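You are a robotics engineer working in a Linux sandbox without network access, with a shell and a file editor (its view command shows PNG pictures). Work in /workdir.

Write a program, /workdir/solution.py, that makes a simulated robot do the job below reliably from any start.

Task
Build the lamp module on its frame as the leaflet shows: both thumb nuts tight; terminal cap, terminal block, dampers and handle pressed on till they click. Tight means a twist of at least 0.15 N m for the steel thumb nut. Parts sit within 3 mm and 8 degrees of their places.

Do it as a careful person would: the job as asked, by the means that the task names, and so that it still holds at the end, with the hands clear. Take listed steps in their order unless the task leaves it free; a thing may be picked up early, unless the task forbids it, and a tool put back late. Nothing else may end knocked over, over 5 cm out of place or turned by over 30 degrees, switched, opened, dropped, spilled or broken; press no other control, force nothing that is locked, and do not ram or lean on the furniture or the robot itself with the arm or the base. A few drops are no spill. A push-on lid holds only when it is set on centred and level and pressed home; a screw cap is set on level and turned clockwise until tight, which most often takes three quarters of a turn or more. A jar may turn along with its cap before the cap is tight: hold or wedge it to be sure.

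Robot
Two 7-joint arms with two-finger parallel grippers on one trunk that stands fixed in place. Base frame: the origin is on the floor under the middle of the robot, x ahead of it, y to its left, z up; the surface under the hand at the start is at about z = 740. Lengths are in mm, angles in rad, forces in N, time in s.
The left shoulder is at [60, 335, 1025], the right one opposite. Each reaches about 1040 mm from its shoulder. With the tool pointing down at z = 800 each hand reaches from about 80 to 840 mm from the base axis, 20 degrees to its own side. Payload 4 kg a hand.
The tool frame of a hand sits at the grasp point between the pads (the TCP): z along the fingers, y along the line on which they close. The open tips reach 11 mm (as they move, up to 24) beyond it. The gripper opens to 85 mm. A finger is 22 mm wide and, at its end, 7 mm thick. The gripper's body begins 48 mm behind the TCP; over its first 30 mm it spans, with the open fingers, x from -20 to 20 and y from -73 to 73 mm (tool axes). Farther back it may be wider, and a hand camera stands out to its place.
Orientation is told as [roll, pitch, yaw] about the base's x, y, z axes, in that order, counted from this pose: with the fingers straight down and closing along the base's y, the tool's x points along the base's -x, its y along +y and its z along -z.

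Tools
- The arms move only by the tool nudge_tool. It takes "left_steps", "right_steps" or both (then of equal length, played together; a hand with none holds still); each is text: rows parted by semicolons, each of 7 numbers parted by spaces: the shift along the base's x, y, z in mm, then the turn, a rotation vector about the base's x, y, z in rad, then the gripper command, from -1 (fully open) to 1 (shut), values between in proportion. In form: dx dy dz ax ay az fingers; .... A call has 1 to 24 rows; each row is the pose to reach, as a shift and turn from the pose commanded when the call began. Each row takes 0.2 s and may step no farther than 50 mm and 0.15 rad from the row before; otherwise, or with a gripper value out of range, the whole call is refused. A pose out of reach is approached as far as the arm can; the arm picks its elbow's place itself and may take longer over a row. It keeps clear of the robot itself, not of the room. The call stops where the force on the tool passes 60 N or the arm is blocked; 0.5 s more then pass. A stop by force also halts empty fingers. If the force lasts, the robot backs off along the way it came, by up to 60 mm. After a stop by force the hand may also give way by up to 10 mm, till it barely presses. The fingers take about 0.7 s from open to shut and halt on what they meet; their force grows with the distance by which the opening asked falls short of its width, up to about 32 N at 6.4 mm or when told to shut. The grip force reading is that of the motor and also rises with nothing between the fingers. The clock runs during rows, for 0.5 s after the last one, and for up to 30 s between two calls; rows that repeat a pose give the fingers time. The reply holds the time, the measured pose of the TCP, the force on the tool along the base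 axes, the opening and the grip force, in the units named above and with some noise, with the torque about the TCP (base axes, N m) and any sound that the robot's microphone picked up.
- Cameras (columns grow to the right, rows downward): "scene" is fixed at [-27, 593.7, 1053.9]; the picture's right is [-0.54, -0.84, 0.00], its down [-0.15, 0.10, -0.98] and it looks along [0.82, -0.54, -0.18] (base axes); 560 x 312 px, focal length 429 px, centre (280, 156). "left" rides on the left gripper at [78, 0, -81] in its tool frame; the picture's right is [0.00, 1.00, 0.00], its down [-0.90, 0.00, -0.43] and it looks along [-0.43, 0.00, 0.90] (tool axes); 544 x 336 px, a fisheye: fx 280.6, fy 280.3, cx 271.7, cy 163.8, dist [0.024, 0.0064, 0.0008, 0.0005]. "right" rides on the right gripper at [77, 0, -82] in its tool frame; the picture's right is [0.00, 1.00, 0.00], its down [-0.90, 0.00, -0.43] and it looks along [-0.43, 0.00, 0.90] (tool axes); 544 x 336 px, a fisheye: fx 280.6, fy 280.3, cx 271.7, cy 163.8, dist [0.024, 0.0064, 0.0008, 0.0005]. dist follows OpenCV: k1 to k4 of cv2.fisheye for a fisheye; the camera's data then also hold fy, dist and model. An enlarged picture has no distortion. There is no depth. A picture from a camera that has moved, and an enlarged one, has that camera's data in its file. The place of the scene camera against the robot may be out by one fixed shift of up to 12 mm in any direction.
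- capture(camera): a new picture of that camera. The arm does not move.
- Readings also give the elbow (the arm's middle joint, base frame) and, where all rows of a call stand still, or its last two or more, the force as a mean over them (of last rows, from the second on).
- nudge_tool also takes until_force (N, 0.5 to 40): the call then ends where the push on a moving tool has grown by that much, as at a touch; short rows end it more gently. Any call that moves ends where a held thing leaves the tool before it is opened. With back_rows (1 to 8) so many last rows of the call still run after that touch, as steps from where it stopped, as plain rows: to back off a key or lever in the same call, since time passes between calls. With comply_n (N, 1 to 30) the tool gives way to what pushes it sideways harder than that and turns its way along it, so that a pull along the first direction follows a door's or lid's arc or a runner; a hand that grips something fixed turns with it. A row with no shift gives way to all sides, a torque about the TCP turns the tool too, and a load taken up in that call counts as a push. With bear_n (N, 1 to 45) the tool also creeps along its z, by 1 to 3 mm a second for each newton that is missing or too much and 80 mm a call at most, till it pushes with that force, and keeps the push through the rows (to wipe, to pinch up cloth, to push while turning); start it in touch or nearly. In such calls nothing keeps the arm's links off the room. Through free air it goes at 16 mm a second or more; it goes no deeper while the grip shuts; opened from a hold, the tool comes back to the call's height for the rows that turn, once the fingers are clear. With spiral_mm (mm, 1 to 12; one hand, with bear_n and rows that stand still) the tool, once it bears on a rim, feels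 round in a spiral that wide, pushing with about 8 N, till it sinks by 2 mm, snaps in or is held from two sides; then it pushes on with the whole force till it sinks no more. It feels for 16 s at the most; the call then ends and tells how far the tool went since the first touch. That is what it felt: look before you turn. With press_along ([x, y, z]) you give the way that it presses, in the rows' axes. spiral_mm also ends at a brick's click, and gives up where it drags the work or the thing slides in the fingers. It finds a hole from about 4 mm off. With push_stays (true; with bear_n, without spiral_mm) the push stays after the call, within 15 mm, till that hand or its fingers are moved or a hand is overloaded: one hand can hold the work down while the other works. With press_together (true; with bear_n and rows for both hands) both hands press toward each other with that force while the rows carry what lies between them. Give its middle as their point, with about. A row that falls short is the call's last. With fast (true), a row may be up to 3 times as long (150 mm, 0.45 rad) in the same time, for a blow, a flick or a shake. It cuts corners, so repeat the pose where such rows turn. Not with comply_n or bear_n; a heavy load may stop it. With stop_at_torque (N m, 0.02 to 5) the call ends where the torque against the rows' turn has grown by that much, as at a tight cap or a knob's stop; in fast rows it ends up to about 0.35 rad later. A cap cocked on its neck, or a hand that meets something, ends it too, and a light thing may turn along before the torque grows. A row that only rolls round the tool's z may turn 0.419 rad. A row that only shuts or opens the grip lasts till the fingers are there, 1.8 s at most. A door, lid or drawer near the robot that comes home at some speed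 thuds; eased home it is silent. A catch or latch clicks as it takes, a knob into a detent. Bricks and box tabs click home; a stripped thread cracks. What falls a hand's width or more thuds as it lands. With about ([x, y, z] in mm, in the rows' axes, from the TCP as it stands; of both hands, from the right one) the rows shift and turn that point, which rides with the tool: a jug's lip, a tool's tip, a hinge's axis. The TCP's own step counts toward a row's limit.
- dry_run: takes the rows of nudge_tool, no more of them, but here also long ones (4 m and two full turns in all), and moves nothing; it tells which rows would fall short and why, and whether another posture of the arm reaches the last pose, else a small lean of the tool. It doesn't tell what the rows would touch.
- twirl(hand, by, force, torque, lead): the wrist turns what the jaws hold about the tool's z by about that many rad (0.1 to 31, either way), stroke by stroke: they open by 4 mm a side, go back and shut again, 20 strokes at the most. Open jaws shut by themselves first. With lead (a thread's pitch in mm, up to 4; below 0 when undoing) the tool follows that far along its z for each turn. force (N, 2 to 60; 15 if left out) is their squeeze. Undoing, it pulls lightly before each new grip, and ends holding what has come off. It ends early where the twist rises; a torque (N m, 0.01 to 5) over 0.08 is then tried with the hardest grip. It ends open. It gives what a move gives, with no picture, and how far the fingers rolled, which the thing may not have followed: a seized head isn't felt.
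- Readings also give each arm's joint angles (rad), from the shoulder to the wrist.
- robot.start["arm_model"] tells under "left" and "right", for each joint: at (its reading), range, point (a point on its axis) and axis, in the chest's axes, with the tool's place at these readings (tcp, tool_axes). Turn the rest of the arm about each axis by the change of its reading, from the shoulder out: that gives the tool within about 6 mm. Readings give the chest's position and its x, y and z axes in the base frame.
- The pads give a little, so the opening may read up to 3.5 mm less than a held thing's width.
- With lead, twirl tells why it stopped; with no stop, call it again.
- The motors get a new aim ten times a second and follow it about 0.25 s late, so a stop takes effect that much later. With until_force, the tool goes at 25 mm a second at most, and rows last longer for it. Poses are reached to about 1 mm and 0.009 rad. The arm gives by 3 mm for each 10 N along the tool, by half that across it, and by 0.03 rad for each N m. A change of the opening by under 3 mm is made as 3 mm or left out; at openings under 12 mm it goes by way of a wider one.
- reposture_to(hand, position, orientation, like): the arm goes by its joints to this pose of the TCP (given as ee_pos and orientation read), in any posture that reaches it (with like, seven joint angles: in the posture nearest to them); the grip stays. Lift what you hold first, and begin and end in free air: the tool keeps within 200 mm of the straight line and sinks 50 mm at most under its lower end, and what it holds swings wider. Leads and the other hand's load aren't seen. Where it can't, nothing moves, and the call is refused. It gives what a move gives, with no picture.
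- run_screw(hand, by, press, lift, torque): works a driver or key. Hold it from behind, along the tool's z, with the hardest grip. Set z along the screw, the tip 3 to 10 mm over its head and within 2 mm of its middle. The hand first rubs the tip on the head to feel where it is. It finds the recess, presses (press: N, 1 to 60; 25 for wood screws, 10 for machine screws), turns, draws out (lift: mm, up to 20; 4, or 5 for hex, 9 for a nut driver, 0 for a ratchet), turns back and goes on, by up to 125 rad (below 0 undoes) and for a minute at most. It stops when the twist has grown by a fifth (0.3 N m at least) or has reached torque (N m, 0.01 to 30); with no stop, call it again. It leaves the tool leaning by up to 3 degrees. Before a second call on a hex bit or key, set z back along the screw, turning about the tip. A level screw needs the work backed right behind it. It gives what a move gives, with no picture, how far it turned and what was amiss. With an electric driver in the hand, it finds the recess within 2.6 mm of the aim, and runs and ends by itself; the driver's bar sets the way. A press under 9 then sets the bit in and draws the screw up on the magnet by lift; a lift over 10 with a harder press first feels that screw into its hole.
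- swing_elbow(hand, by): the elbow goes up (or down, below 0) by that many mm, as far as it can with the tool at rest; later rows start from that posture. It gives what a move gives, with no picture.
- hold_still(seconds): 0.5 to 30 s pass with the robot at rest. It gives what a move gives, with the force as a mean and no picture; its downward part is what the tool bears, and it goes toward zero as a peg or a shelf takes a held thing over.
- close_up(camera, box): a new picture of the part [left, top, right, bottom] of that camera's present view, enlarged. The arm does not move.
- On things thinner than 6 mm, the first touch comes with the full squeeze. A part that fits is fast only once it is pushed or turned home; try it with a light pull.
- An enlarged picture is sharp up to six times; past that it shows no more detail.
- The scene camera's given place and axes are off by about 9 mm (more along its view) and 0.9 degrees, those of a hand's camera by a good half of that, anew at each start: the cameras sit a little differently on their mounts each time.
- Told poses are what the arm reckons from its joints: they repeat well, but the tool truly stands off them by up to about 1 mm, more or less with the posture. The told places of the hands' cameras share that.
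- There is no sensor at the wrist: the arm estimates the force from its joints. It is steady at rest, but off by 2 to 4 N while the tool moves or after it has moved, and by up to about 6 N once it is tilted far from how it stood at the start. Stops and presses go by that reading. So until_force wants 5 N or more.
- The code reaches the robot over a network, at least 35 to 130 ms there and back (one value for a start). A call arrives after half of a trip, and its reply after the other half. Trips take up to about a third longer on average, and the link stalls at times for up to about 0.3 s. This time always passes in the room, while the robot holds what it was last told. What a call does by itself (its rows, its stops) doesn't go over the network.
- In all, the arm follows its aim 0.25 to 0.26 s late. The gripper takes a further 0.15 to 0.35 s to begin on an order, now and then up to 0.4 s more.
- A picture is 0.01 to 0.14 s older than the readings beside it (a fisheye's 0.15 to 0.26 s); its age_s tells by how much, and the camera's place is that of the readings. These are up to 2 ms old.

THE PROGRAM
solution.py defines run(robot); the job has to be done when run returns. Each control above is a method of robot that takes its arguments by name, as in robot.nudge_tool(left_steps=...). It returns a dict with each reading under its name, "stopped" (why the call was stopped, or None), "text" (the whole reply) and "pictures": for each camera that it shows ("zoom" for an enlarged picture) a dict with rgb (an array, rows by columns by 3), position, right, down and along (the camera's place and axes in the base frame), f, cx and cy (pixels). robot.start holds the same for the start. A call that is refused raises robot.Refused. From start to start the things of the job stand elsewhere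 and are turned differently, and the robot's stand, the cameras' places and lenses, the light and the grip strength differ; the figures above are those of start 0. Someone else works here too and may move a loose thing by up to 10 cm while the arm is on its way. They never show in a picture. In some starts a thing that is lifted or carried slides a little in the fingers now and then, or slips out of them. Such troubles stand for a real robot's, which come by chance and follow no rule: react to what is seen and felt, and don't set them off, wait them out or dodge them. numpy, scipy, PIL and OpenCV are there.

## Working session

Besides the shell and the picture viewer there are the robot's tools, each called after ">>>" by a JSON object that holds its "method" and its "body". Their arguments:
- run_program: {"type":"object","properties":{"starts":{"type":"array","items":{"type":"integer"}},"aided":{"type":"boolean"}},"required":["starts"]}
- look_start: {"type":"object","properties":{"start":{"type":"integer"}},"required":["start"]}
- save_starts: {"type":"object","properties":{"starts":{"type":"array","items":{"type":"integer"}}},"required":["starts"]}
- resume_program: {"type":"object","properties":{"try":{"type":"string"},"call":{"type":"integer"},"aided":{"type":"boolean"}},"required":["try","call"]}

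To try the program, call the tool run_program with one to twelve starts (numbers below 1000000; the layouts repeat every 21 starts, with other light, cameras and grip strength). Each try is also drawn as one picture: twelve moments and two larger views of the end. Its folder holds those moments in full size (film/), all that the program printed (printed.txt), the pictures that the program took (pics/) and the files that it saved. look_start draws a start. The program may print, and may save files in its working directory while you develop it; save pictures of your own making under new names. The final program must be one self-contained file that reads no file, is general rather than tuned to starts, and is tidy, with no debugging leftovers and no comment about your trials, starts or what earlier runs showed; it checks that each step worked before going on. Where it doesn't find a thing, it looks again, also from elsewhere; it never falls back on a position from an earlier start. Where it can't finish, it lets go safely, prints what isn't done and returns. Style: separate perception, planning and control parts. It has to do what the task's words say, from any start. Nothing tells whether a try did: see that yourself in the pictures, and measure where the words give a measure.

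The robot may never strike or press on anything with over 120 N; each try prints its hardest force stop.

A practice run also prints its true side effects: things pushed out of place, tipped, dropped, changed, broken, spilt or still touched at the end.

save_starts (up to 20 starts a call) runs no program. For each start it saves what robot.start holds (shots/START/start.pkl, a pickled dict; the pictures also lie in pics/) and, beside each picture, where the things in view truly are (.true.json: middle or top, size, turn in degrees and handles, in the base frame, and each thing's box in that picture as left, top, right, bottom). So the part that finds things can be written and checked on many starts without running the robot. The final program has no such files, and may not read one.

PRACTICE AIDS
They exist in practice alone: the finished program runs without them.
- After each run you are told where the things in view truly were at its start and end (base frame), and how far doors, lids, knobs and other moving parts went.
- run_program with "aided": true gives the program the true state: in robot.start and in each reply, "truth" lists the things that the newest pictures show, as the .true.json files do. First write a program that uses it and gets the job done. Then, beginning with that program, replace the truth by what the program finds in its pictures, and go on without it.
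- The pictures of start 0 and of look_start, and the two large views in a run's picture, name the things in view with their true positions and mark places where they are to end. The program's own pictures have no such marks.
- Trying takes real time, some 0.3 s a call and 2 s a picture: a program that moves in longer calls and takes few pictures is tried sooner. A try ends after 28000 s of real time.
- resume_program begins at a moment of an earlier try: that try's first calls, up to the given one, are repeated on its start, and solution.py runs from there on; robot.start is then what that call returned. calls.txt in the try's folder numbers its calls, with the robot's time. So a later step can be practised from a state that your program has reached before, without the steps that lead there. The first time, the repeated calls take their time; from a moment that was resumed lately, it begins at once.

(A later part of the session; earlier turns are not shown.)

```bash
cd /workdir && cat src/c_view.py src/d_find.py src/e_xmeasure.py
```

```text
# ======================================================================================================
# Perception: pictures and edge fitting
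# ======================================================================================================

def told_camera(picture):
    axes = np.column_stack([picture["right"], picture["down"], picture["along"]])
    return pose(picture["position"], Rotation.from_matrix(axes).as_rotvec())


# Colours as log(R/G), log(B/G) and log brightness, each less that of the bench top.
COLOURS = {"bench": (0, 0, 0), "black": (0.32, 0.2, -0.7), "grey": (0.31, 0.19, 0.1), "cream": (0.36, 0, 0.25),
           "lilac": (0.52, 0.5, 0.35), "blue": (-0.18, 0.74, -0.3), "red": (1.3, 0.13, -0.4),
           "orange": (1.06, -0.52, -0.3), "yellow": (0.54, -0.66, -0.3)}
BENCH_TINT = (-0.31, -0.22)


class View:
    """One picture of a hand camera, with the poses that camera and tool had for it."""

    def __init__(self, picture, told_mount, mount, gap, datum=0.0):
        self.rgb = np.ascontiguousarray(picture["rgb"][:, :, :3])
        self.focal = np.array([picture["f"], picture.get("fy", picture["f"])], float)
        self.centre = np.array([picture["cx"], picture["cy"]], float) - 0.5
        self.distortion = np.array(picture["dist"], float) if picture.get("model") == "fisheye" else None
        self.tool = raised(told_camera(picture) @ inverse(told_mount), datum)
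        self.camera = self.tool @ mount
        self.gap = gap
        self.tone = cv2.GaussianBlur(np.sqrt(self.rgb.astype(np.float32) + 8), (0, 0), 0.8)

    def edge_field(self):
        """Thinned edges as vectors at twice their angle, so that both signs of contrast count alike."""
        slopes = [cv2.Sobel(self.tone, cv2.CV_32F, *way, scale=1 / 8) for way in ((1, 0), (0, 1))]
        dx, dy = (2 * slope - slope.mean(2, keepdims=True) for slope in slopes)
        power = (dx * dx + dy * dy).mean(2)
        peak = cv2.dilate(power, np.ones((3, 3), np.uint8)) + 1e-9
        weight = (power / peak) ** 2 / (peak + 0.2 ** 2)
        return np.dstack([(dx * dx - dy * dy).mean(2) * weight, 2 * (dx * dy).mean(2) * weight])

    def colours(self):
        """Each pixel's number in COLOURS; -1 on the fingers."""
        level = np.log(cv2.GaussianBlur(self.rgb.astype(np.float32), (0, 0), 1.0) + 4)
        tints = np.dstack([level[..., 0] - level[..., 1], level[..., 2] - level[..., 1], level.mean(2)])
        on_bench = np.linalg.norm(tints[..., :2] - BENCH_TINT, axis=2) < 0.2
        tints -= np.median(tints[on_bench], 0) if on_bench.mean() > 0.03 else (*BENCH_TINT, 4.7)
        numbers = np.argmin([(((tints - colour) * (1, 1, 0.35)) ** 2).sum(2) for colour in COLOURS.values()], 0)
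        fingers = self.cover([apply(self.tool, body) for body in fingers_shape(self.gap).bodies], 9)
        return np.where(fingers, -1, numbers)

    def mask(self, colours):
        return np.isin(self.colours, [list(COLOURS).index(name) for name in colours])

    def outline(self, points):
        return cv2.convexHull(np.clip(self.project(points), -4000, 4000).astype(np.float32))[:, 0]

    def cover(self, bodies, margin=0):
        """The pixels that these convex bodies cover."""
        covered = np.zeros(self.rgb.shape[:2], np.uint8)
        for body in bodies:
            cv2.fillConvexPoly(covered, self.outline(body).round().astype(np.int32), 1)
        return cv2.dilate(covered, np.ones((2 * margin + 1,) * 2, np.uint8)) > 0

    def at_height(self, pixels, height):
        """The points at that height which these pixels of an enlarged picture show."""
        rays = np.column_stack([(np.atleast_2d(pixels) - self.centre) / self.focal, np.ones(len(np.atleast_2d(pixels)))])
        rays = rays @ self.camera[:3, :3].T
        return self.camera[:3, 3] + rays * (height - self.camera[2, 3]) / rays[:, 2:]

    def pixels(self, points):
        """Picture places of points given in the camera's axes."""
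        if self.distortion is None:
            return points[:, :2] / np.maximum(points[:, 2:], 1e-3) * self.focal + self.centre
        return fisheye_pixels(points, self.focal, self.centre, self.distortion)

    def project(self, points):
        return self.pixels(apply(inverse(self.camera), np.atleast_2d(points)))

    def screens(self, others):
        """All that may hide an edge, the fingers too, each with its pose in the camera's axes."""
        return [(shape, inverse(self.camera) @ place) for shape, place in [(fingers_shape(self.gap), self.tool), *others]]

    def contains(self, pixels, border=2):
        return ((pixels > border) & (pixels < np.array(self.rgb.shape[1::-1]) - 1 - border)).all(-1)


def fisheye_pixels(points, focal, centre, distortion):
    off_axis = np.maximum(np.hypot(points[:, 0], points[:, 1]), 1e-9)
    angle = np.arctan2(off_axis, points[:, 2])
    bent = angle * np.polyval([*distortion[::-1], 1.0], angle ** 2)
    return points[:, :2] * (bent / off_axis)[:, None] * focal + centre


def sample(image, pixels):
    pixels = pixels.astype(np.float32)
    return cv2.remap(image, pixels[..., 0], pixels[..., 1], cv2.INTER_LINEAR, borderMode=cv2.BORDER_REPLICATE)


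class Trace:
    """The edges of a shape laid over one view, with the picture's edge strength across each of them."""

    STEP = 0.5

    def __init__(self, view, shape, camera_shape, screens, reach_mm, spacing_px=6):
        scale = view.focal[0] / norm(apply(camera_shape, shape.points.mean(0)))
        self.view, self.shape, self.scale = view, shape, scale
        edges, fractions = shape.edge_samples(inverse(camera_shape)[:3, 3], spacing_px / scale)
        points = apply(camera_shape, shape.at(edges, fractions))
        keep = view.contains(view.pixels(points), 4) & (points[:, 2] > 20)
        for screen, camera_screen in screens:
            screen_camera = inverse(camera_screen)
            keep[keep] = ~screen.hides(screen_camera[:3, 3], apply(screen_camera, points[keep]), margin=0.4)
        self.edges, self.fractions = edges[keep], fractions[keep]
        self.points = shape.at(self.edges, self.fractions)
        self.pixels = view.pixels(points[keep])
        ahead = view.pixels(apply(camera_shape, shape.at(self.edges, self.fractions + 0.01))) - self.pixels
        tangents = ahead / np.maximum(np.linalg.norm(ahead, axis=1, keepdims=True), 1e-12)
        self.normals = tangents[:, ::-1] * [1, -1]
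        count = int(np.ceil(max(reach_mm * scale, 5) / self.STEP))
        self.offsets = np.arange(-count, count + 1) * self.STEP
        self.strength = self._strength(tangents, count) if len(self.edges) else np.zeros((0, 2 * count + 1))

    def _strength(self, tangents, count):
        across = np.arange(-count - 2, count + 3) * self.STEP
        lines = self.pixels[:, None] + self.normals[:, None] * across[:, None]
        tone = sum(sample(self.view.tone, lines + k * tangents[:, None]) for k in (-2.4, -1.2, 0, 1.2, 2.4)) / 5
        slope = (tone[:, 4:] - tone[:, :-4]) / (4 * self.STEP)
        grey = slope.mean(2)
        slope = np.sqrt(grey ** 2 + 4 * slope.var(2))
        peak = cv2.dilate(slope, np.ones((1, 7), np.uint8))
        return (slope / np.maximum(peak, 1e-6)) ** 6 * peak ** 2 / (peak ** 2 + 0.15 ** 2)

    def shift(self, camera_shape, points=None):
        """How far each sample moves across its edge when the shape takes another pose."""
        moved = self.view.pixels(apply(camera_shape, self.points if points is None else points))
        return ((moved - self.pixels) * self.normals).sum(1)

    def pull(self, shift, width):
        """Where the picture draws each sample to, and how firmly (0 to 1)."""
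        weight = self.strength * np.exp(-0.5 * ((self.offsets - shift[:, None]) / width) ** 2)
        total = weight.sum(1) + 1e-9
        return weight @ self.offsets / total, total / (total + 0.8)

    def support(self, shift, width=1.2):
        """Each sample's edge strength (0 to 1) at its place."""
        return (self.strength * np.exp(-0.5 * ((self.offsets - shift[:, None]) / width) ** 2)).max(1, initial=0)


def fit_edges(scene, spread, reach_mm, guess=None):
    """Finds the values that lay model edges best onto picture edges.

    scene(values) lists (view, shape, camera_shape, screens); the values are expected within `spread` of zero.
    Returns the values and, for each entry of the scene, the share of its edges that the picture bears out.
    """
    spread = np.array(spread, float)
    values = np.zeros(len(spread)) if guess is None else np.array(guess, float)
    while True:
        traces = [Trace(*entry, reach_mm) for entry in scene(values)]
        nudged = [scene(values + 1e-3 * step) for step in np.diag(spread)]
        slopes = [np.column_stack([trace.shift(entries[k][2]) for entries in nudged]) / 1e-3
                  for k, trace in enumerate(traces)]
        change = np.zeros(len(spread))
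        for share in (0.5, 0.5, 0.4, 0.4, 0.3, 0.3, 0.2, 0.2, 0.15, 0.15):
            normal, gradient = np.eye(len(spread)), -values / spread
            for trace, slope in zip(traces, slopes):
                width = max(share * reach_mm * trace.scale, 1.2)
                goal, firmness = trace.pull(slope @ change, width)
                weighted = slope.T * firmness / (4 * width ** 2)
                normal, gradient = normal + weighted @ slope, gradient + weighted @ goal
            change = np.linalg.solve(normal, gradient)
        values = values + change * spread
        if reach_mm <= 0.6:
            return values, [float(t.support(s @ change).sum() / max(len(s), 12)) for t, s in zip(traces, slopes)]
        reach_mm = max(reach_mm / 2, 0.6)


def match_edges(view, shape, camera_shape, changes, blur_mm, screens=()):
    """Scores many poses (camera_shape @ change) by how well the shape's edges meet edges of like direction."""
    trace = Trace(view, shape, camera_shape, screens, 0.6, 10)
    if len(trace.points) < 8:
        return np.zeros(len(changes))
    chosen = np.linspace(0, len(trace.points) - 1, min(len(trace.points), 160)).astype(int)
    points, normals = trace.points[chosen], trace.normals[chosen]
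    field = cv2.GaussianBlur(view.edge_field, (0, 0), max(blur_mm * trace.scale, 0.8))
    tried = camera_shape @ changes
    moved = points @ tried[:, :3, :3].transpose(0, 2, 1) + tried[:, None, :3, 3]
    found = sample(field, view.pixels(moved.reshape(-1, 3)).reshape(len(tried), -1, 2))
    doubled = np.column_stack([normals[:, 0] ** 2 - normals[:, 1] ** 2, 2 * normals[:, 0] * normals[:, 1]])
    return np.sqrt(np.maximum((found * doubled).sum(2), 0)).mean(1)


# ======================================================================================================
# Perception: the camera's mount, things on the bench, the part in the hand
# ======================================================================================================

def fit_mount(views, told_mount):
    """The camera's true pose in the tool, from views of the fingers.  Returns it with the edges' support."""
    camera_tool, fingers = inverse(told_mount), [fingers_shape(view.gap) for view in views]
    offsets = grid((15, 1.5), (15, 1.5), (18, 3))
    changes = inverse(camera_tool) @ poses(np.hstack([offsets, 0 * offsets])) @ camera_tool
    scores = sum(match_edges(view, shape, camera_tool, changes, 0.8) for view, shape in zip(views, fingers))

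    def placed(values):
        return pose(values[:3]) @ camera_tool @ pose(turn=values[3:])

    def scene(values):
        return [(view, shape, placed(values), ()) for view, shape in zip(views, fingers)]

    values, support = fit_edges(scene, [8, 8, 8, 0.012, 0.012, 0.012], 2.4, [*offsets[scores.argmax()], 0, 0, 0])
    return inverse(placed(values)), min(support)


def locate(views, shape, guess, spread, others=(), search=None, about=None, reach_mm=1.5, tries=1):
    """Refines a thing's pose.  Returns it with the support of its edges.

    `spread` is its doubt as three shifts and three turns in the axes `about` (the base's, at the thing, if not given);
    `search` lists such changes, of which the best `tries` are refined.
    """
    about = pose(guess[:3, 3]) if about is None else about
    screens = [view.screens(others) for view in views]

    def placed(values):
        return about @ pose(values[:3], values[3:]) @ inverse(about) @ guess

    def scene(values):
        return [(view, shape, inverse(view.camera) @ placed(values), hiding) for view, hiding in zip(views, screens)]

    starts = [None]
    if search is not None:
        changes = inverse(guess) @ about @ poses(search) @ inverse(about) @ guess
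        scores = sum(match_edges(*entry[:3], changes, 0.8, entry[3]) for entry in scene(np.zeros(6)))
        starts = search[np.argsort(-scores)[:tries]]
    values, support = max((fit_edges(scene, spread, reach_mm, start) for start in starts), key=lambda fit: sum(fit[1]))
    return placed(values), float(np.mean(support))


def plane_search(shift, turn=0.0, step=1.5, turn_step=0.05):
    """Changes of a pose that keep it on the bench."""
    x, y, yaw = grid((shift, step), (shift, step), (turn, turn_step)).T
    return np.column_stack([x, y, 0 * x, 0 * x, 0 * x, yaw])


# ======================================================================================================
# Perception: measuring from close by with the camera of an arm
# ======================================================================================================

class Eyes:
    """Takes enlarged pictures and corrects the poses in the bench's record by them."""

    def __init__(self, bench):
        self.bench = bench

    def _in_the_way(self, arm, thing):
        return self.bench.solids(thing.middle, thing, 130) + ([arm.held.solid] if arm.load and arm.load.kind is not FRAME else [])

    def see_frame(self, arm):
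        """Measures where the frame stands, and the first time with each arm, how high the bench top seems."""
        frame = self.bench.frame
        view = arm.look_at(frame.points, 5)
        guess = upright(*frame.place[:2, 3], TABLE, yaw_of(frame.place))
        for search in (plane_search(4.5, 0.04, 1.0, 0.01), plane_search(18, 0.2, 1.5, 0.02)):
            place, support = locate([view], FRAME_SHAPE, guess, [8, 8, 0.3 if arm.levelled else 2, 0.003, 0.003, 0.1],
                                    self._in_the_way(arm, frame), search, tries=3)
            if support > 0.48:
                break
        else:
            raise Trouble("the frame is not where it was")
        if not arm.levelled:
            arm.level(TABLE - place[2, 3])
            place[2, 3] = TABLE
        frame.place = place

    def see_thing(self, arm, thing, spread, search=None, margin=8):
        """Measures the pose of a part that is expected within `spread` of its recorded one."""
        view = arm.look_at(thing.points, margin)
        spread = np.array(spread) * [1, 1, 1, 1, 1, 1e-3 if thing.kind.is_round and tilt_of(thing.place) < 0.2 else 1]
        place, support = locate([view], thing.kind.shape, thing.place, spread, self._in_the_way(arm, thing), search, tries=3)
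        if support < 0.42:
            raise Trouble(f"the {thing.kind.name} is not where it was")
        thing.place = place

    def see_before_grip(self, arm, thing):
        if thing.kind is FRAME:
            return self.see_frame(arm)
        turn = 0 if thing.kind.is_round and tilt_of(thing.place) < 0.2 else 0.05
        return self.see_thing(arm, thing, [3, 3, 0.3, 0.003, 0.003, 0.06], plane_search(3, turn))

    def see_gripped(self, arm, thing, part_tool):
        """Measures a thing that the closing fingers have centred and squared between them."""
        if thing.kind is FRAME:
            return self.see_frame(arm)
        pads = pose((0, 0, tip_depth(arm.gap) - 5))
        off = inverse(arm.tool @ pads) @ thing.place @ part_tool @ pads
        thing.place = arm.tool @ pads @ pose(off[:3, 3] * (1, 0, 1), turn_of(off) * (0, 1, 0)) @ inverse(part_tool @ pads)
        return self.see_thing(arm, thing, [1.5, 1.5, 0.2, 0.02, 0.02, 0.05], margin=4)

    def see_load(self, arm):
        """Checks how the part lies between the fingers, in which it may have slid."""
        load = arm.load
        view = arm.look_at(arm.held.points, 8)
        guess = view.tool @ load.place
        pads = upright(*apply(view.tool, (0, 0, tip_depth(arm.gap) - 5)), yaw_of(view.tool @ DOWN))
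        slides = grid((0, 1), (0, 1), (6, 1), (0, 1), (0.3, 0.04), (0, 1)) - (0, 0, 4, 0, 0, 0)
        stayed = locate([view], load.kind.shape, guess, [0.5, 0.4, 0.15, 0.01, 0.015, 0.01], about=pads)
        slid = locate([view], load.kind.shape, guess, [0.3, 0.4, 5, 0.01, 0.2, 0.01], search=slides, about=pads, tries=3)
        place, support = slid if slid[1] > stayed[1] + 0.06 else stayed
        if support < 0.4:
            raise Trouble(f"the {load.kind.name} is not seen in the hand")
        load.place = inverse(view.tool) @ place

    def see_seat(self, arm, seat):
        """Where the seat of the part in the hand is now.  The cap's goes by the lamp, which has some play on the frame."""
        self.see_frame(arm)
        goal = self.bench.frame.place @ seat
        if arm.load.kind is not CAP:
            return goal
        mounted = self.bench.mounted()
        lamp = next(thing for thing in mounted if thing.kind is LAMP)
        view = arm.look_at(apply(lamp.place, circle(0, 0, 40, 14)), 8)
        others = [thing.solid for thing in [*mounted, arm.held] if thing is not lamp]
        return locate([view], LAMP_SHAPE, lamp.place, [1, 1, 0.3, 0.005, 0.005, 1e-4], others)[0] @ inverse(lamp.place) @ goal

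    def see_in_seat(self, arm, thing, seat, play=0.5):
        """Measures a part that was let go in its seat.  Returns the seat's pose."""
        height = thing.place[2, 3] - (self.bench.frame.place @ seat)[2, 3]
        self.see_frame(arm)
        goal = self.bench.frame.place @ seat
        thing.place = raised(goal, height)
        rises = np.outer(np.arange(-1, thing.kind.entry + 1) - height, [0, 0, 1, 0, 0, 0])
        self.see_thing(arm, thing, [play, play, 3, play / 25, play / 25, 0.02], rises, margin=6)
        return goal
```

```bash
cd /workdir && cat src/e_recognise.py; cat dev/devhooks.py dev/mk.sh dev/log.sh dev/calls.sh dev/tr.py dev/sum.py
```

```text
# ======================================================================================================
# Perception: which thing stands where
# ======================================================================================================

def patches(view, colours):
    """Convex outlines of the patches of these colours that lie wholly in view, with bench top round them."""
    mask = cv2.morphologyEx(view.mask(colours).astype(np.uint8), cv2.MORPH_OPEN, np.ones((3, 3), np.uint8))
    mask = cv2.morphologyEx(mask, cv2.MORPH_CLOSE, np.ones((5, 5), np.uint8))
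    for contour in cv2.findContours(mask, cv2.RETR_EXTERNAL, cv2.CHAIN_APPROX_NONE)[0]:
        if cv2.contourArea(contour) < 60 or not view.contains(contour[:, 0]).all():
            continue
        hull = cv2.convexHull(contour)
        rim = view.colours[cv2.polylines(np.zeros_like(mask), [hull], True, 1, 13)
                           > cv2.fillConvexPoly(np.zeros_like(mask), hull, 1)]
        if (rim == 0).mean() > 0.35 and (rim < 0).mean() < 0.1:
            yield hull[:, 0].astype(np.float32)


def centroid(outline):
    moments = cv2.moments(outline)
    return np.array([moments["m10"], moments["m01"]]) / moments["m00"]


def lay_over(view, patch, points, place):
    """Shifts a pose level until the points' outline is centred on the patch.  Returns it with their overlap (0 to 1)."""
    outline = view.outline(apply(place, points))
    ends = view.at_height([centroid(outline), centroid(patch)], apply(place, points.mean(0))[2])
    outline = (outline + centroid(patch) - centroid(outline)).astype(np.float32)
    shared = cv2.intersectConvexConvex(outline, patch)[0]
    return pose(ends[1] - ends[0]) @ place, shared / (cv2.contourArea(outline) + cv2.contourArea(patch) - shared)


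def outline_guesses(views, kind, rests):
    """Poses in which the kind's outline matches a patch of its colours, the best first."""
    points = kind.shape.points[ConvexHull(kind.shape.points).vertices]
    guesses = []
    for view in views:
        for patch in patches(view, set(kind.colours) - {"bench"}):
            spot = view.at_height(centroid(patch), TABLE + 8)[0]
            for rest in rests:
                stands = abs(rest[2, 2]) > 0.99
                yaws = [0.0] if stands and kind.is_round else np.arange(0, 2 * np.pi / (kind.ways if stands else 1), np.pi / 24)
                tried = [lay_over(view, patch, points, upright(*spot[:2], TABLE, yaw) @ rest) for yaw in yaws]
                overlaps = np.array([overlap for _, overlap in tried])
                peaks = (overlaps >= np.roll(overlaps, 1)) & (overlaps >= np.roll(overlaps, -1))
                guesses += [tried[k] for k in np.flatnonzero(peaks & (overlaps > max(overlaps.max() - 0.08, 0.55)))]
    return sorted(guesses, key=lambda guess: -guess[1])


def alike(kind, a, b, within):
    """Whether two poses of a part are about the same."""
    return norm(a[:3, 3] - b[:3, 3]) < within and min(norm(turn_of(inverse(a) @ b @ way)) for way in kind.turns) < 0.3


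def best_views(views, thing, count=2):
    """The views that show the thing whole, and most nearly from above."""
    def rating(view):
        pixels = view.project(thing.points)
        shown = view.contains(pixels)
        columns, rows = pixels[shown].astype(int).T
        return (view.colours[rows, columns] >= 0).sum() / len(pixels) - norm((view.camera[:2, 3] - thing.place[:2, 3])) / 1500

    ranked = sorted(views, key=rating, reverse=True)
    return ranked[:1] + [view for view in ranked[1:count] if rating(view) > 0.75]


def colour_share(view, thing):
    """How much of what the thing covers in the view has its colours."""
    covered = view.cover([apply(thing.place, body) for body in thing.kind.shape.bodies]) & (view.colours >= 0)
    return (view.mask(thing.kind.colours) & covered).sum() / max(covered.sum(), 1)


def examine(views, kind, place, doubt, others=()):
    """Fits a guessed pose that may be off by `doubt`.  Returns how well edges and colours bear it out, and the thing."""
    near = best_views(views, Thing(kind, place))
    turn = 0.0 if kind.is_round and abs(place[2, 2]) > 0.99 else doubt / 45
    place, support = locate(near, kind.shape, place, [doubt, doubt, 1, 0.003, 0.003, turn + 1e-4], others,
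                            search=plane_search(doubt, turn), reach_mm=2.4 if doubt > 2 else 1.2)
    score = support * min(colour_share(near[0], Thing(kind, place)) / 0.25, 1)
    if kind is FRAME and near[0].mask(["yellow"])[near[0].cover([apply(place, circle(*LABEL, 6))])].any():
        score += 0.2
    return score, Thing(kind, place)


def sightings(views, kind, rests=(np.eye(4),), most=10):
    """Things of this kind on the bench top, as (score, thing)."""
    tried = []
    for place, overlap in outline_guesses(views, kind, rests):
        if len(tried) < most and not any(alike(kind, place, earlier, 6) for earlier, _ in tried):
            tried.append((place, overlap))
    return [(score * overlap, thing) for place, overlap in tried for score, thing in [examine(views, kind, place, 4.5)]]


def slot_sightings(views, holder, kinds):
    """The parts in the holder's slots, as (score, thing), with the holder the way round that suits them best."""
    ways = [[examine(views, kind, holder.place @ way @ slot, 1.0, [holder.solid]) for kind, slot in SLOTS if kind in kinds]
            for way in HOLDER.turns]
    return max(ways, key=lambda found: sum(max(score - 0.4, 0) for score, _ in found))


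def overlaps(a, b):
    """Whether the middle of one thing lies over the other."""
    return any(cv2.pointPolygonTest(cv2.convexHull(p.points[:, :2].astype(np.float32)), tuple(q.middle[:2]), True) > -2
               for p, q in ((a, b), (b, a)))


def choose(found, kinds, taken=()):
    """The best sightings that don't overlap, at most as many of each kind as `kinds` lists."""
    chosen = []
    for score, thing in sorted(found, key=lambda sighting: -sighting[0]):
        wanted = kinds.count(thing.kind) > [other.kind for other in chosen].count(thing.kind)
        if score > 0.47 and wanted and not any(overlaps(thing, other) for other in [*taken, *chosen]):
            chosen.append(thing)
    return chosen


def find_backdrop(views, things):
    """Wedges that stand for the leaflet and whatever else big rises behind the work, or None."""
    spots = [np.empty((0, 3))]
    for view in views:
        clutter = (view.colours > 0) & ~view.cover([thing.points for thing in things], 9)
        clutter = cv2.morphologyEx(clutter.astype(np.uint8), cv2.MORPH_OPEN, np.ones((5, 5), np.uint8))
        for contour in cv2.findContours(clutter, cv2.RETR_EXTERNAL, cv2.CHAIN_APPROX_NONE)[0]:
            points = view.at_height(contour[:, 0], TABLE)
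            if cv2.contourArea(contour) > 4000 and points[:, 0].min() > 750:
                spots.append(points)
    spots = np.vstack(spots)
    feet = [(spots[np.abs(spots[:, 1] - y) < 20, 0].min(), y) for y in np.unique((spots[:, 1] / 20).round()) * 20]
    wedges = [np.array([(x + back, y + 10 * s, TABLE + up) for s in BOTH for back, up in ((0, 0), (90, 230), (200, 230), (200, 0))])
              for x, y in feet]
    return Shape(wedges) if wedges else None


class Bench:
    """What is known of the bench: the frame, what is built on it, and what stands round it."""

    def __init__(self):
        self.frame = self.holder = self.backdrop = None
        self.loose = []
        self.built = []         # kinds with their poses in the frame's axes

    def mounted(self):
        return [Thing(kind, self.frame.place @ seat) for kind, seat in self.built]

    def things(self):
        return [thing for thing in (self.frame, self.holder) if thing] + self.mounted() + self.loose

    def solids(self, spot, without=None, reach=230):
        """All that stands within reach of a spot, as shapes with their poses."""
        near = [thing.solid for thing in self.things() if thing is not without and norm(thing.middle[:2] - spot[:2]) < reach]
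        return near + ([(self.backdrop, np.eye(4))] if self.backdrop else [])

    def recognise(self, views, kinds):
        """Finds the frame, the holder and the loose parts of these kinds anew.  Returns the names of what it misses."""
        frames = sightings(views, FRAME)
        if self.frame:
            frames = [(score + 0.1 * np.cos(yaw_of(thing.place) - yaw_of(self.frame.place)), thing) for score, thing in frames]
        stands = choose(frames + sightings(views, HOLDER), [FRAME, HOLDER])
        frame, self.holder = (next((thing for thing in stands if thing.kind is kind), None) for kind in (FRAME, HOLDER))
        self.frame = frame or self.frame
        inserted = [examine(views, thing.kind, thing.place, 3, [other.solid for other in [self.frame, *self.mounted()]])
                    for thing in self.loose if overlaps(thing, self.frame)]
        self.loose = choose(inserted + (slot_sightings(views, self.holder, kinds) if self.holder else []), kinds)
        missing = list(kinds)
        for thing in self.loose:
            missing.remove(thing.kind)
        self.loose += choose([found for kind in set(missing) for found in sightings(views, kind)], missing, stands)
        self.backdrop = find_backdrop(views, stands + self.loose + (self.mounted() if frame else []))
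        found = [thing.kind for thing in stands + self.loose]
        return sorted({kind.name for kind in [FRAME, *kinds] if found.count(kind) < max(kinds.count(kind), 1)})


# ---- dev only -------------------------------------------------------------------------------------------
import pickle, time, base64, traceback
_N = [0]; _T = [0.0]
def _log(*a):
    with open("log.txt", "a") as f: print(*a, file=f)
def _overlay(name, views, shape, place, others):
    for k, view in enumerate(views):
        t = Trace(view, shape, inverse(view.camera) @ place, view.screens(others), 0.6, 3)
        im = view.rgb.copy()
        for p, q in zip(t.pixels, t.support(np.zeros(len(t.pixels)))):
            x, y = p.round().astype(int); im[y, x] = (255, 0, 0) if q < .4 else (255, 255, 0)
        cv2.imwrite(f"o{_N[0]:04d}_{name}{k or ''}.jpg", im[:, :, ::-1], [cv2.IMWRITE_JPEG_QUALITY, 90])
def _shape_name(shape):
    return ([k[:-6].lower() for k, v in globals().items() if v is shape and k.endswith("_SHAPE")] + ["other"])[0]
def _f(m):
    return "(%.2f %.2f %.2f | %.3f %.3f %.3f)" % (*m[:3, 3], m[0, 2], m[1, 2], yaw_of(m))
_locate = locate
def locate(views, shape, guess, spread, others=(), search=None, **k):
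    place, support = _locate(views, shape, guess, spread, others, search, **k)
    if _LOG_FITS[0]:
        name = _shape_name(shape)
        _log(f"      fit@{_N[0]} {name} {_f(place)} d={(place[:3,3]-guess[:3,3]).round(2)} turn={turn_of(place@inverse(guess)).round(3)} s={support:.2f}")
        _overlay(name, views, shape, place, others)
        pickle.dump(dict(views=[(v.number, v.tool, v.camera, v.gap) for v in views], shape=name, guess=guess, spread=spread, place=place, search=search is not None,
                         others=[(_shape_name(s), p) for s, p in others if _shape_name(s) != "other"], about=k.get("about")), open("fits.pkl", "ab"))
    return place, support
_LOG_FITS = [True]
_view_init = View.__init__
def _vinit(self, picture, *a):
    _view_init(self, picture, *a); self.number = picture.get("number")
View.__init__ = _vinit
def _brief(v):
    if isinstance(v, Thing): return f"{v.kind.name}{_f(v.place)}"
    if isinstance(v, Kind): return v.name
    if isinstance(v, Arm): return v.side
    if isinstance(v, Plan): return f"plan[{v.side} w{v.grasp.width} tip{apply(v.grasp.part_tool,[0,0,tip_depth(v.grasp.width)]).round(1)} lean{np.arcsin(v.grasp.part_tool[2,0]):.2f} c{v.cost:.1f}]"
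    if isinstance(v, np.ndarray) and v.shape == (4, 4): return _f(v)
    if isinstance(v, (tuple, list)) and len(v) < 5: return "(" + " ".join(map(_brief, v)) + ")"
    if isinstance(v, (float, np.floating)): return "%.2f" % v
    return str(v)[:40] if isinstance(v, (str, int, bool, type(None))) else "."
def _trace(owner, name, indent):
    f = getattr(owner, name)
    def g(self, *a, **k):
        if not name.startswith("see_"): _log(" " * indent + f"{name.upper()} #{_N[0]} t={_T[0]:.0f}", *map(_brief, a))
        try: r = f(self, *a, **k)
        except Trouble as t:
            if not hasattr(t, "seen"): t.seen = 1; _log(f"!! TROUBLE #{_N[0]} in {name}: {t}")
            raise
        if r is not None and not isinstance(r, Arm) and name != "bring" and not name.startswith("see_"): _log(" " * indent + f"{name} ->", _brief(r))
        if name == "see_in_seat": _log(f"  IN_SEAT #{_N[0]}", a[1].kind.name, _f(inverse(r) @ a[1].place))
        if name == "see_load": _log(f"    load #{_N[0]}", _f(a[0].load.place))
        if name == "grip": _log(f"    load #{_N[0]}", _f(r.load.place))
        return r
    setattr(owner, name, g)
for _n in [n for n in vars(Job) if not n.startswith("_") and n not in ("take", "build", "check_load", "let_go", "carry") and callable(getattr(Job, n))]:
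    _trace(Job, _n, 0 if _n in ("mount", "survey") else 2)
_trace(Arm, "calibrate", 2)
for _n in ("see_in_seat", "see_load"): _trace(Eyes, _n, 2)
_entered = Thing.has_entered
def _he(self, goal):
    r = _entered(self, goal)
    if self.error(goal)[0] < 8: _log("    entered?", r, np.round(self.error(goal), 2))
    return r
Thing.has_entered = _he
_line_up = Arm.line_up
def _lu(self, goal, *a):
    e0 = (self.tool - goal)[:3, 3]; n = _N[0]; _line_up(self, goal, *a)
    _log(f"    line_up {e0.round(2)} -> {(self.tool - goal)[:3, 3].round(2)} {turn_of(goal @ inverse(self.tool)).round(3)} in {_N[0] - n}")
Arm.line_up = _lu
_recognise = Bench.recognise
def _rec(self, views, *a):
    _LOG_FITS[0] = False
    pickle.dump(dict(views=[(v.number, v.tool, v.camera, v.gap) for v in views], built=[(k.name, s) for k, s in self.built]), open(f"survey{_N[0]:04d}.pkl", "wb"))
    r = _recognise(self, views, *a); _LOG_FITS[0] = True
    _log("    seen", "; ".join(f"{t.kind.name.split()[-1]} {t.place[0,3]:.0f},{t.place[1,3]:.0f}" + (f" tilt {tilt_of(t.place):.1f}" if tilt_of(t.place) > .1 else "") for t in [self.frame, self.holder] + self.loose if t), "missing", r)
    return r
Bench.recognise = _rec
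class _Logged:
    def __init__(self, robot):
        self._r, self.start, self.Refused, self.t0, self.record = robot, dict(robot.start), robot.Refused, time.time(), []
        if "left" not in self.start.get("pictures", {}):
            self.start = dict(robot.hold_still(seconds=0.5), pictures={s: robot.capture(camera=s)["pictures"][s] for s in SIDES})
    def __getattr__(self, name):
        def call(**k):
            reply = getattr(self._r, name)(**k)
            if name == "nudge_tool": self.record = self.record[-30:] + [reply]
            _N[0] += 1; _T[0] = reply.get("t", _T[0])
            for p in reply.get("pictures", {}).values():
                p["number"] = _N[0]
                if name in ("close_up", "capture"):
                    pickle.dump(dict(p, rgb=cv2.imencode(".png", p["rgb"])[1]), open(f"p{_N[0]:04d}.pkl", "wb"))
            if "truth" in reply: pickle.dump((_N[0], reply["truth"]), open("truths.pkl", "ab"))
            if name not in ("close_up", "capture"):
                if name != "hold_still": self.side = "left" if "left_steps" in k or k.get("hand") == "left" else "right"
                side = getattr(self, "side", "left")
                opts = {a: b for a, b in k.items() if not a.endswith("_steps")}
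                extra = [l[:130] for l in reply["text"].split("\n") if not l.startswith(("left_", "right_", "t:", "chest", "truth", "left joints", "right joints"))]
                line = f"#{_N[0]} t={reply['t']} {side[0]} {name[:5]} {opts} pos={reply[side+'_ee_pos']} yaw={reply[side+'_orientation'][2]} F={reply[side+'_ft_force']} T={reply[side+'_ft_torque']} gap={reply[side+'_finger_gap']} {extra}"
                with open("all.txt", "a") as f: print(line, file=f)
                if name != "hold_still" and (extra or reply["stopped"]): _log("      " + line)
            return reply
        return call
RESUME = None
_build = Job.build
def _b(self):
    if RESUME:
        self.bench.built, self.steps, self.frame_drawn = STEPS[:RESUME[0]], STEPS[RESUME[0]:RESUME[1]], RESUME[0] > 0
    _build(self)
Job.build = _b
_press = Arm.press
def _pr(self, *a):
    self.robot.record = []; idle = self.force; _press(self, *a)
    _log("    press", " ".join("%.0f,%.0f,%.0f" % tuple(np.array(r[self.side + "_ft_force"]) - idle) + "*" * ("heard" in r["text"]) for r in self.robot.record))
Arm.press = _pr
_run = run
def run(robot):
    try: _run(_Logged(robot))
    except Exception: _log(traceback.format_exc()); raise
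#!/bin/bash
# mk.sh ["python line"...]: dev build with extra lines appended
cd /workdir; printf '%s\n' "$@" > /tmp/extra.py; python3 dev/build.py dev/devhooks.py /tmp/extra.py && python3 -c "import solution"
#!/bin/bash
grep -v "fit@" runs/$1/log.txt | sed -e 's/the commanded pose now lies[^"]*//' -e 's/stopped in row/row/' -e 's/the force on the tool changed by as much as was asked;/F/' -e 's/ nudge / /' -e "s/'until_force'/uf/" -e 's/ T=\[[^]]*\]//' | cut -c1-${2:-200}
#!/bin/bash
# calls.sh run from to
awk -v a=$2 -v b=$3 '{n=substr($1,2)+0; if(n>=a&&n<=b) print}' runs/$1/all.txt | sed -e 's/the commanded pose now lies[^"]*//' -e 's/stopped in row/row/' -e 's/the force on the tool changed by as much as was asked;/F/' -e 's/ nudge / /' -e "s/'until_force'/uf/" -e 's/ T=\[[^]]*\]//' | cut -c1-${4:-170}
# tr.py run name from to : true track of a thing
import pickle,sys
run,name,a,b=sys.argv[1],sys.argv[2],int(sys.argv[3]),int(sys.argv[4])
h=open(f'/workdir/runs/{run}/truths.pkl','rb'); last=None
while True:
    try: n,things=pickle.load(h)
    except EOFError: break
    if a<=n<=b:
        s=' | '.join('%s t%s y%s'%(t['centre'],t['tilt'],t['yaw']) for t in things if name in t['name'])
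        if s!=last: print(n,s)
        last=s
# sum.py run... : one line per run
import re,sys,glob
import numpy as np
for run in sys.argv[1:]:
  for d in sorted(glob.glob(f'/workdir/runs/{run}*/')):
    L=open(d+'log.txt').read().split('\n'); out=[]; cur=None; tries=0; name=''
    for i,l in enumerate(L):
        if l.startswith('MOUNT'): name=l.split(' (')[0].split()[-1][:4]; tries=0
        if l.startswith('  GRIP'): cur=None
        m=re.match(r'\s+load #(\d+) \((.*)\)',l)
        if m:
            v=np.array([float(x) for x in m.group(2).replace('|','').split()])
            if cur is not None:
                e=v-cur
                if abs(e[2])>.9 or abs(e[3])>.03 or abs(e[0])>.9: out.append('%s#%s slid[%.1f %.1f %.2f]'%(name,m.group(1),e[0],e[2],e[3]))
            cur=v
        if re.search(r"'until_force': 8",l):
            tries+=1
            if tries==2: out.append(f'{name}:RETRY'+l.split()[0])
            elif tries>2: out[-1]+='+'
        if l.startswith('    press'):
            f=[x for x in l.split()[1:]]; s=[x for x in f if '*' in x]
            out.append('p'+(s[0].split(',')[2][:-1] if s else 'NONE'))
        if l.startswith('!!'): out.append(f'!{name}{l.split()[2]}('+l.split(': ',1)[1].replace('the ','')[:38]+')')
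        if l.startswith('Traceback'): out.append('CRASH')
    print(d.split('/')[-2][-2:],*out)
```

```bash
cd /workdir && cat src/f_plan.py
```

```text
# ======================================================================================================
# Planning: reach, clearance and the choice of a grasp
# ======================================================================================================

SIDES = {"left": 1, "right": -1}
WRIST_LENGTH = 309.5        # from the wrist joint to the TCP
WRIST_REACH = 722.0         # from the shoulder, with the elbow still a little bent
YAW_RANGE = 2.3             # either way from the middle of the last joint's range


def wrist_offset(side, tools):
    return tools[..., :3, 3] - WRIST_LENGTH * tools[..., :3, 2] - [60, 335 * SIDES[side], 1025]


def middle_yaw(side, tools):
    offset = wrist_offset(side, tools)
    return 2.75 * SIDES[side] + np.arctan2(offset[..., 1], offset[..., 0])


def wrist_roll(side, tools):
    """How far the last joint stands from the middle of its range."""
    return wrap(yaw_of(tools @ DOWN) - middle_yaw(side, tools))


def within_reach(side, tools, reach=WRIST_REACH):
    """Leans tool poses about their TCP until the arm reaches them.  Returns them with the angles that took."""
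    tools, total = np.array(tools).reshape(-1, 4, 4), 0.0
    for _ in range(3):
        offset = wrist_offset(side, tools)
        distance = np.linalg.norm(offset, axis=1, keepdims=True)
        axis = np.cross(tools[:, :3, 2], offset / distance)
        turn = axis / ((axis ** 2).sum(1, keepdims=True) + 1e-3) * np.maximum(distance - reach, 0) / WRIST_LENGTH
        tools[:, :3, :3] = Rotation.from_rotvec(turn).as_matrix() @ tools[:, :3, :3]
        total = total + np.linalg.norm(turn, axis=1)
    return tools, total


def posture_costs(side, tools, most_lean):
    """The nearest poses that the arm reaches, and how awkward each is; infinite where it can't be done."""
    distance = np.linalg.norm(wrist_offset(side, tools), axis=-1).ravel()
    reached, lean = within_reach(side, tools)
    offset, roll = wrist_offset(side, reached), np.abs(wrist_roll(side, reached))
    outward = (reached[:, :2, 2] * offset[:, :2]).sum(1) / np.linalg.norm(offset[:, :2], axis=1)
    cost = (np.clip(distance - 690, 0, 32) / 35) ** 2 + (lean / 0.04) ** 2 + (np.maximum(roll - 1.5, 0) / 1.2) ** 2
    cost[(lean > most_lean) | (roll > YAW_RANGE) | (outward < -0.4) | (reached[:, 2, 2] > -0.55)] = np.inf
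    return reached.reshape(tools.shape), cost.reshape(tools.shape[:-2])


def wire_points(points, spacing):
    """Points along all edges of a convex solid."""
    corners = ConvexHull(points).simplices
    pairs = np.unique(np.sort(np.vstack([corners[:, :2], corners[:, 1:], corners[:, ::2]]), axis=1), axis=0)
    return np.vstack([np.linspace(a, b, int(norm(b - a) / spacing) + 2) for a, b in points[pairs]])


@functools.lru_cache(maxsize=64)
def hand_cloud(*gaps):
    """Points that outline the hand at each of these openings, in tool axes."""
    clouds = [wire_points(solid, spacing) for gap in gaps for s in BOTH
              for solid, spacing in zip(finger_solids(gap, s, corner=0), (2.5, 2.5, 4, 6))]
    cloud = np.vstack(clouds + [wire_points(solid, 9) for solid in HAND_BODY])
    return cloud[np.unique((cloud / 1.5).round(), axis=0, return_index=True)[1]]


class Relief:
    """The heights of all that stands round a site, grown by several margins."""

    CELL, HALF = 0.5, 160
    MARGINS = ((0.5, 0.5), (1.5, 1.2), (3.0, 1.8), (6.0, 2.4))      # sideways and upward
    COSTS = (0.0, 0.4, 1.5, 4.0, np.inf)                            # by the number of margins broken

    def __init__(self, spot, obstacles):
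        self.corner = spot[:2] - self.HALF
        heights = np.full((int(2 * self.HALF / self.CELL),) * 2, TABLE, np.float32)
        for shape, place in obstacles:
            for body, planes in zip(shape.bodies, shape.planes):
                self._raise(heights, apply(place, body), planes @ inverse(place))
        sizes = [2 * int(side / self.CELL) + 1 for side, _ in self.MARGINS]
        self.levels = np.dstack([cv2.dilate(heights, cv2.getStructuringElement(cv2.MORPH_ELLIPSE, (size, size))) + up
                                 for size, (_, up) in zip(sizes, self.MARGINS)])

    def _cells(self, points):
        return np.clip(((points[:, :2] - self.corner) / self.CELL).round().astype(int), 0, int(2 * self.HALF / self.CELL) - 1)

    def _raise(self, heights, points, planes):
        cells = self._cells(points)
        window = np.s_[cells[:, 0].min():cells[:, 0].max() + 1, cells[:, 1].min():cells[:, 1].max() + 1]
        spots = np.moveaxis(np.mgrid[window], 0, -1) * self.CELL + self.corner
        slant = np.where(np.abs(planes[:, 2]) < 1e-6, 1e-6, planes[:, 2])
        crossing = -(spots @ planes[:, :2].T + planes[:, 3]) / slant
        top, bottom = crossing[..., slant > 0].min(-1), crossing[..., slant < 0].max(-1)
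        heights[window] = np.maximum(heights[window], np.where(top > bottom, top, -np.inf))

    def rise_needed(self, points):
        """How far the points have to go up to keep each of the margins."""
        cells = self._cells(points)
        return (self.levels[cells[:, 0], cells[:, 1]] - points[:, 2:]).max(0)

    def cost(self, tool, cloud):
        return self.COSTS[int((self.rise_needed(apply(tool, cloud)) > 0).sum())]


@dataclasses.dataclass
class Grasp:
    """Where the tool stands on a part.  A width of zero is a touch with the shut finger tips."""
    part_tool: np.ndarray
    width: float
    cost: float

    @property
    def open_gap(self):
        return min(max(self.width + 10, 14), 85)

    @property
    def release_gap(self):
        return max(self.width + 5.4, 13) if self.width else 0


@functools.lru_cache(maxsize=None)
def grasps_of(kind, most_lean=0.65):
    """The grasps that put enough of the pads on the part.  Central, upright ones that the camera sees from above are best."""
    found = []
    for faces in kind.faces:
        along = np.arange(-faces.half_length, faces.half_length + 0.1)
        spots = np.array([(u, 0, z) for u in along for z in np.arange(faces.low + 0.25, faces.high, 0.5)])
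        spot_area = 0.5 * max(1, 8 / len(along))
        pad_half = 8.5 if faces.half_length else 6.5
        leans = grid((most_lean, 0.09))[:, 0]
        offsets = grid((faces.half_length + 6, 2 if faces.half_length < 12 else 4))[:, 0]
        if kind is NUT:
            offsets = [0.0]
        for lean, u, z in itertools.product(leans, offsets, np.arange(faces.high - 3, max(faces.low - 3, faces.high - 19), -1.5)):
            faces_tip = pose((u, 0, z), (0, lean, 0)) @ DOWN
            on_pad = apply(inverse(faces_tip), spots)
            covered = (np.abs(on_pad[:, 0]) < pad_half) & (on_pad[:, 2] < -0.5) & (on_pad[:, 2] > -36)
            area = covered.sum() * spot_area
            if area < 35 or z - 11 * abs(np.sin(lean)) < faces.floor:
                continue
            off_centre = abs(spots[covered, 0].mean()) + 0.6 * abs(on_pad[covered, 0].mean())
            cost = 90 / area + (off_centre / (10 if kind.fastening == "loose" else 5)) ** 2
            cost += 2 * (lean != 0) + (lean / 0.2) ** 2 if kind is NUT else (lean / 0.55) ** 2 + 0.6 * (0.66 - lean) ** 2
            part_tool = upright(*faces.middle, 0, faces.heading - ALONG_Y) @ faces_tip @ pose((0, 0, -tip_depth(faces.width)))
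            found.append(Grasp(part_tool, faces.width, cost))
    return found


def touch(spot, lean, cost):
    """Shut finger tips that lean by so much and bear on a spot with their lowest edge."""
    return Grasp(pose(spot, (0, lean, 0)) @ DOWN @ pose((11 * np.sign(lean), 0, -tip_depth(0))), 0.0, cost)


@dataclasses.dataclass
class Site:
    """Where a grasp has to work: the poses that the part may have there, and what stands round it."""
    places: np.ndarray
    relief: Relief
    is_pick: bool = False
    extra_costs: np.ndarray = 0.0
    sweep: tuple = (0.0,)           # the part is turned through these angles there
    other_hand: cKDTree = None

    def options(self, side, grasps):
        """Tool poses by grasp, place and angle of the sweep; costs by grasp and place."""
        places = self.places[:, None] @ np.array([upright(0, 0, 0, angle) for angle in self.sweep])
        tools = places[None] @ np.array([grasp.part_tool for grasp in grasps])[:, None, None]
        tools, costs = posture_costs(side, tools, 0.14 if self.is_pick else 0.03)
        return tools, costs.max(2) + self.extra_costs

    def crowding(self, tool, cloud):
        cost = self.relief.cost(tool, cloud)
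        if self.other_hand is not None and cost < np.inf:
            room = self.other_hand.query(apply(tool, cloud[::5]), distance_upper_bound=50)[0].min()
            cost += (max(50 - room, 0) / 15) ** 2 if room > 20 else np.inf
        return cost

    def best(self, grasp, tools, costs, bound):
        """The cheapest of one grasp's options once clearance is counted: (cost, number)."""
        cloud = hand_cloud(grasp.width, grasp.open_gap if self.is_pick else grasp.release_gap)
        best = (np.inf, 0)
        for number in np.argsort(costs):
            if costs[number] >= min(bound, best[0]):
                break
            best = min(best, (costs[number] + max(self.crowding(tool, cloud) for tool in tools[number]), number))
        return best


@dataclasses.dataclass
class Plan:
    side: str
    grasp: Grasp
    places: list        # the part's pose at each site
    cost: float

    @property
    def tool(self):
        """The tool's pose at the first site."""
        return within_reach(self.side, self.places[0] @ self.grasp.part_tool)[0][0]


def plan_grasp(grasps, sites, sides=tuple(SIDES)):
    """The best hand and grasp that work at all the sites, or None."""
    plan, bound = None, 40.0
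    options = {side: [site.options(side, grasps) for site in sites] for side in sides}
    least = [(grasp.cost + sum(costs[k].min() for _, costs in options[side]), side, k)
             for side in sides for k, grasp in enumerate(grasps)]
    for cost, side, k in sorted(least):
        if cost >= bound:
            break
        places = []
        for site, (tools, costs) in reversed(list(zip(sites, options[side]))):
            cost -= costs[k].min()
            site_cost, number = site.best(grasps[k], tools[k], costs[k], bound - cost)
            cost += site_cost
            places.insert(0, site.places[number])
            if cost >= bound:
                break
        else:
            plan, bound = Plan(side, grasps[k], places, cost), cost
    return plan


# ======================================================================================================
# Planning: the moves of the job
# ======================================================================================================

HANDY_FRAME = (660, 50, -1.68)      # place and yaw at which both hands reach all of the frame
MOST_SHIFT, MOST_TURN = 36.0, 0.33  # so far the frame may be drawn from where it stood
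STROKES = ((0.7, -0.7), (0.7, -0.1), (0.1, -0.7))     # from where to where a nut may be turned with one grip
ALL_ROUND = np.array([upright(0, 0, 0, k * np.pi / 12) for k in range(24)])
HOLDING_SPOTS = [(-68, 0, FLOOR), (-75, 0, FLOOR), (76, -7.15, 16), (76, -32.85, 16)]


def relief_round(bench, spot, without=None):
    return Relief(spot, bench.solids(spot, without))


def plan_lookout(side, mount, spot, distance=330):
    """A tool pose from which the camera looks down on a spot of the bench, past the fingers."""
    sight = apply(mount, distance * np.array([0, -np.sin(0.27), np.cos(0.27)]))
    for lean in np.arange(0.2, 0.8, 0.05):
        tool = pose(turn=(0, -lean, 0)) @ upright(0, 0, 0, np.pi) @ DOWN
        tool[:3, 3] = (*spot, TABLE) - apply(tool, sight)
        if norm(wrist_offset(side, tool)) < 690:
            break
    return tool


def footprint(thing, spacing=5):
    corners = cv2.convexHull(thing.points[:, :2].astype(np.float32))[:, 0]
    return np.vstack([np.linspace(a, b, int(norm(b - a) / spacing) + 2) for a, b in zip(corners, np.roll(corners, 1, 0))])


def plan_frame_place(bench):
    """Where to draw the frame so that the hands reach it well, clear of the other things; None if it may stay."""
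    start, yaw = bench.frame.place[:2, 3], yaw_of(bench.frame.place)
    outline = apply(inverse(bench.frame.place), np.insert(footprint(bench.frame), 2, TABLE, 1))
    others = cKDTree(np.vstack([footprint(thing) for thing in bench.loose + [bench.holder] if thing]))

    def cost(change):
        x, y, heading = *(start + change[:2]), yaw + change[2]
        room = min(others.query(apply(upright(*(start + share * change[:2]), 0, yaw + share * change[2]), outline)[:, :2])[0].min()
                   for share in (0.35, 0.7, 1))
        unhandy = (max(x - HANDY_FRAME[0], 0) / 25) ** 2 + ((y - HANDY_FRAME[1]) / 40) ** 2
        unhandy += (wrap(heading - HANDY_FRAME[2], np.pi) / 0.22) ** 2
        return unhandy + (max(30 - room, 0) / 8) ** 2 + 100 * (room < 8) + norm(change[:2]) / 60 + abs(change[2])

    changes = [change for change in grid((MOST_SHIFT, 7), (MOST_SHIFT, 7), (MOST_TURN, 0.11)) if norm(change[:2]) <= MOST_SHIFT]
    best = min(changes, key=cost)
    return upright(*(start + best[:2]), TABLE, yaw + best[2]) if cost(best) < cost(np.zeros(3)) - 1.0 else None


def seat_site(bench, kind, goal, without=None):
    """The ways in which a part may be let go in its seat; the plate also a little above it."""
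    drops = (0, 2, 4, 6) if kind is PLATE else (0,)
    return Site(np.array([raised(goal @ way, drop) for drop in drops for way in kind.turns]),
                relief_round(bench, goal[:3, 3], without), extra_costs=0.3 * np.repeat(drops, kind.ways))


def pick_site(bench, thing):
    return Site(thing.place @ thing.kind.turns, relief_round(bench, thing.middle, thing), is_pick=True)


def plan_transfer(bench, thing, goal):
    """Hand and grasp that take a thing from where it is to the goal, or None."""
    return plan_grasp(grasps_of(thing.kind), [pick_site(bench, thing), seat_site(bench, thing.kind, goal, thing)])


def plan_setting_in(bench, side, load, grasp, goal):
    """Which way round, and how far above its seat, a part is let go that lies so in the hand; None if that grasp won't do."""
    return plan_grasp([Grasp(inverse(load.place), grasp.width, 0.0)], [seat_site(bench, load.kind, goal)], [side])


def free_spots(bench, near, without=None, count=3):
    """Spots on the bench top with room for a hand round them, the handiest first."""
    spots = grid((120, 15), (330, 15)) + (640, 40)
    others = cKDTree(np.vstack([footprint(thing) for thing in bench.things() if thing is not without]))
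    room = others.query(spots)[0]
    frame_outline = footprint(bench.frame).astype(np.float32)
    on_frame = np.array([cv2.pointPolygonTest(frame_outline, tuple(spot), False) >= 0 for spot in spots])
    costs = np.linalg.norm(spots - near[:2], axis=1) + 8 * np.maximum(85 - room, 0) + np.maximum(spots[:, 0] - 620, 0) + 1e4 * on_frame
    return spots[np.argsort(costs)[:count]]


def plan_putting_down(bench, side, load, grasp, near):
    """Where a part that lies so in the hand can be stood on the bench top, or None."""
    for spot in free_spots(bench, near):
        site = Site(upright(*spot, TABLE) @ ALL_ROUND, relief_round(bench, spot))
        plan = plan_grasp([Grasp(inverse(load.place), grasp.width, 0.0)], [site], [side])
        if plan:
            return plan
    return None


def plan_press(bench, thing, goal, sides=tuple(SIDES)):
    """Where shut finger tips press on the top of a part, once that is down in its seat."""
    top = thing.kind.height
    touches = [touch((x, y, top), 0.0, (x / 7) ** 2 + (y / 4) ** 2) for x, y in grid((8, 2), (4, 2))]
    touches += [touch((x, y, top), lean, 0.5 + (x / 2) ** 2 + (y / 4) ** 2 + (lean / 0.4) ** 2)
                for x, y, lean in grid((4, 1), (4, 2), (0.6, 0.1)) if lean]
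    return plan_grasp(touches, [Site(upright(*thing.place[:2, 3], goal[2, 3]) @ ALL_ROUND, relief_round(bench, thing.middle, thing))], sides)


def plan_turning(bench, nut):
    """The nearer hand's grasp on a nut (or None) and the longest stroke that it can make there."""
    frame = bench.frame.place
    side = "left" if nut.middle[1] > frame[1, 3] else "right"
    places = np.array([upright(*nut.place[:3, 3], yaw_of(frame) + turn) for turn in (0, np.pi)])
    relief = relief_round(bench, nut.middle, nut)
    for strokes in (STROKES[:1], STROKES[1:]):
        plans = [(plan_grasp(grasps_of(NUT), [Site(places, relief, sweep=(*stroke, 0))], [side]), stroke) for stroke in strokes]
        if any(plan for plan, _ in plans):
            return min(plans, key=lambda pair: pair[0].cost if pair[0] else np.inf)
    return None, None


def plan_holding(bench, turning, stroke):
    """Where the other hand holds down the frame's far end, clear of the hand that turns."""
    frame, cloud = bench.frame.place, hand_cloud(turning.grasp.release_gap)
    swept = np.vstack([apply(turning.places[0] @ upright(0, 0, 0, angle) @ turning.grasp.part_tool, cloud)
                       for angle in np.linspace(*stroke, 7)])
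    spots = [spot for spot in HOLDING_SPOTS if spot[0] * (inverse(frame) @ turning.places[0])[0, 3] < 0]
    site = Site(np.array([frame @ pose(spot) @ way for spot in spots for way in ALL_ROUND]),
                relief_round(bench, apply(frame, spots[0])), other_hand=cKDTree(swept))
    touches = [touch((0, 0, 3), lean, (lean / 0.6) ** 2) for lean in grid((0.8, 0.1))[:, 0]]
    return plan_grasp(touches, [site], [side for side in SIDES if side != turning.side])
```

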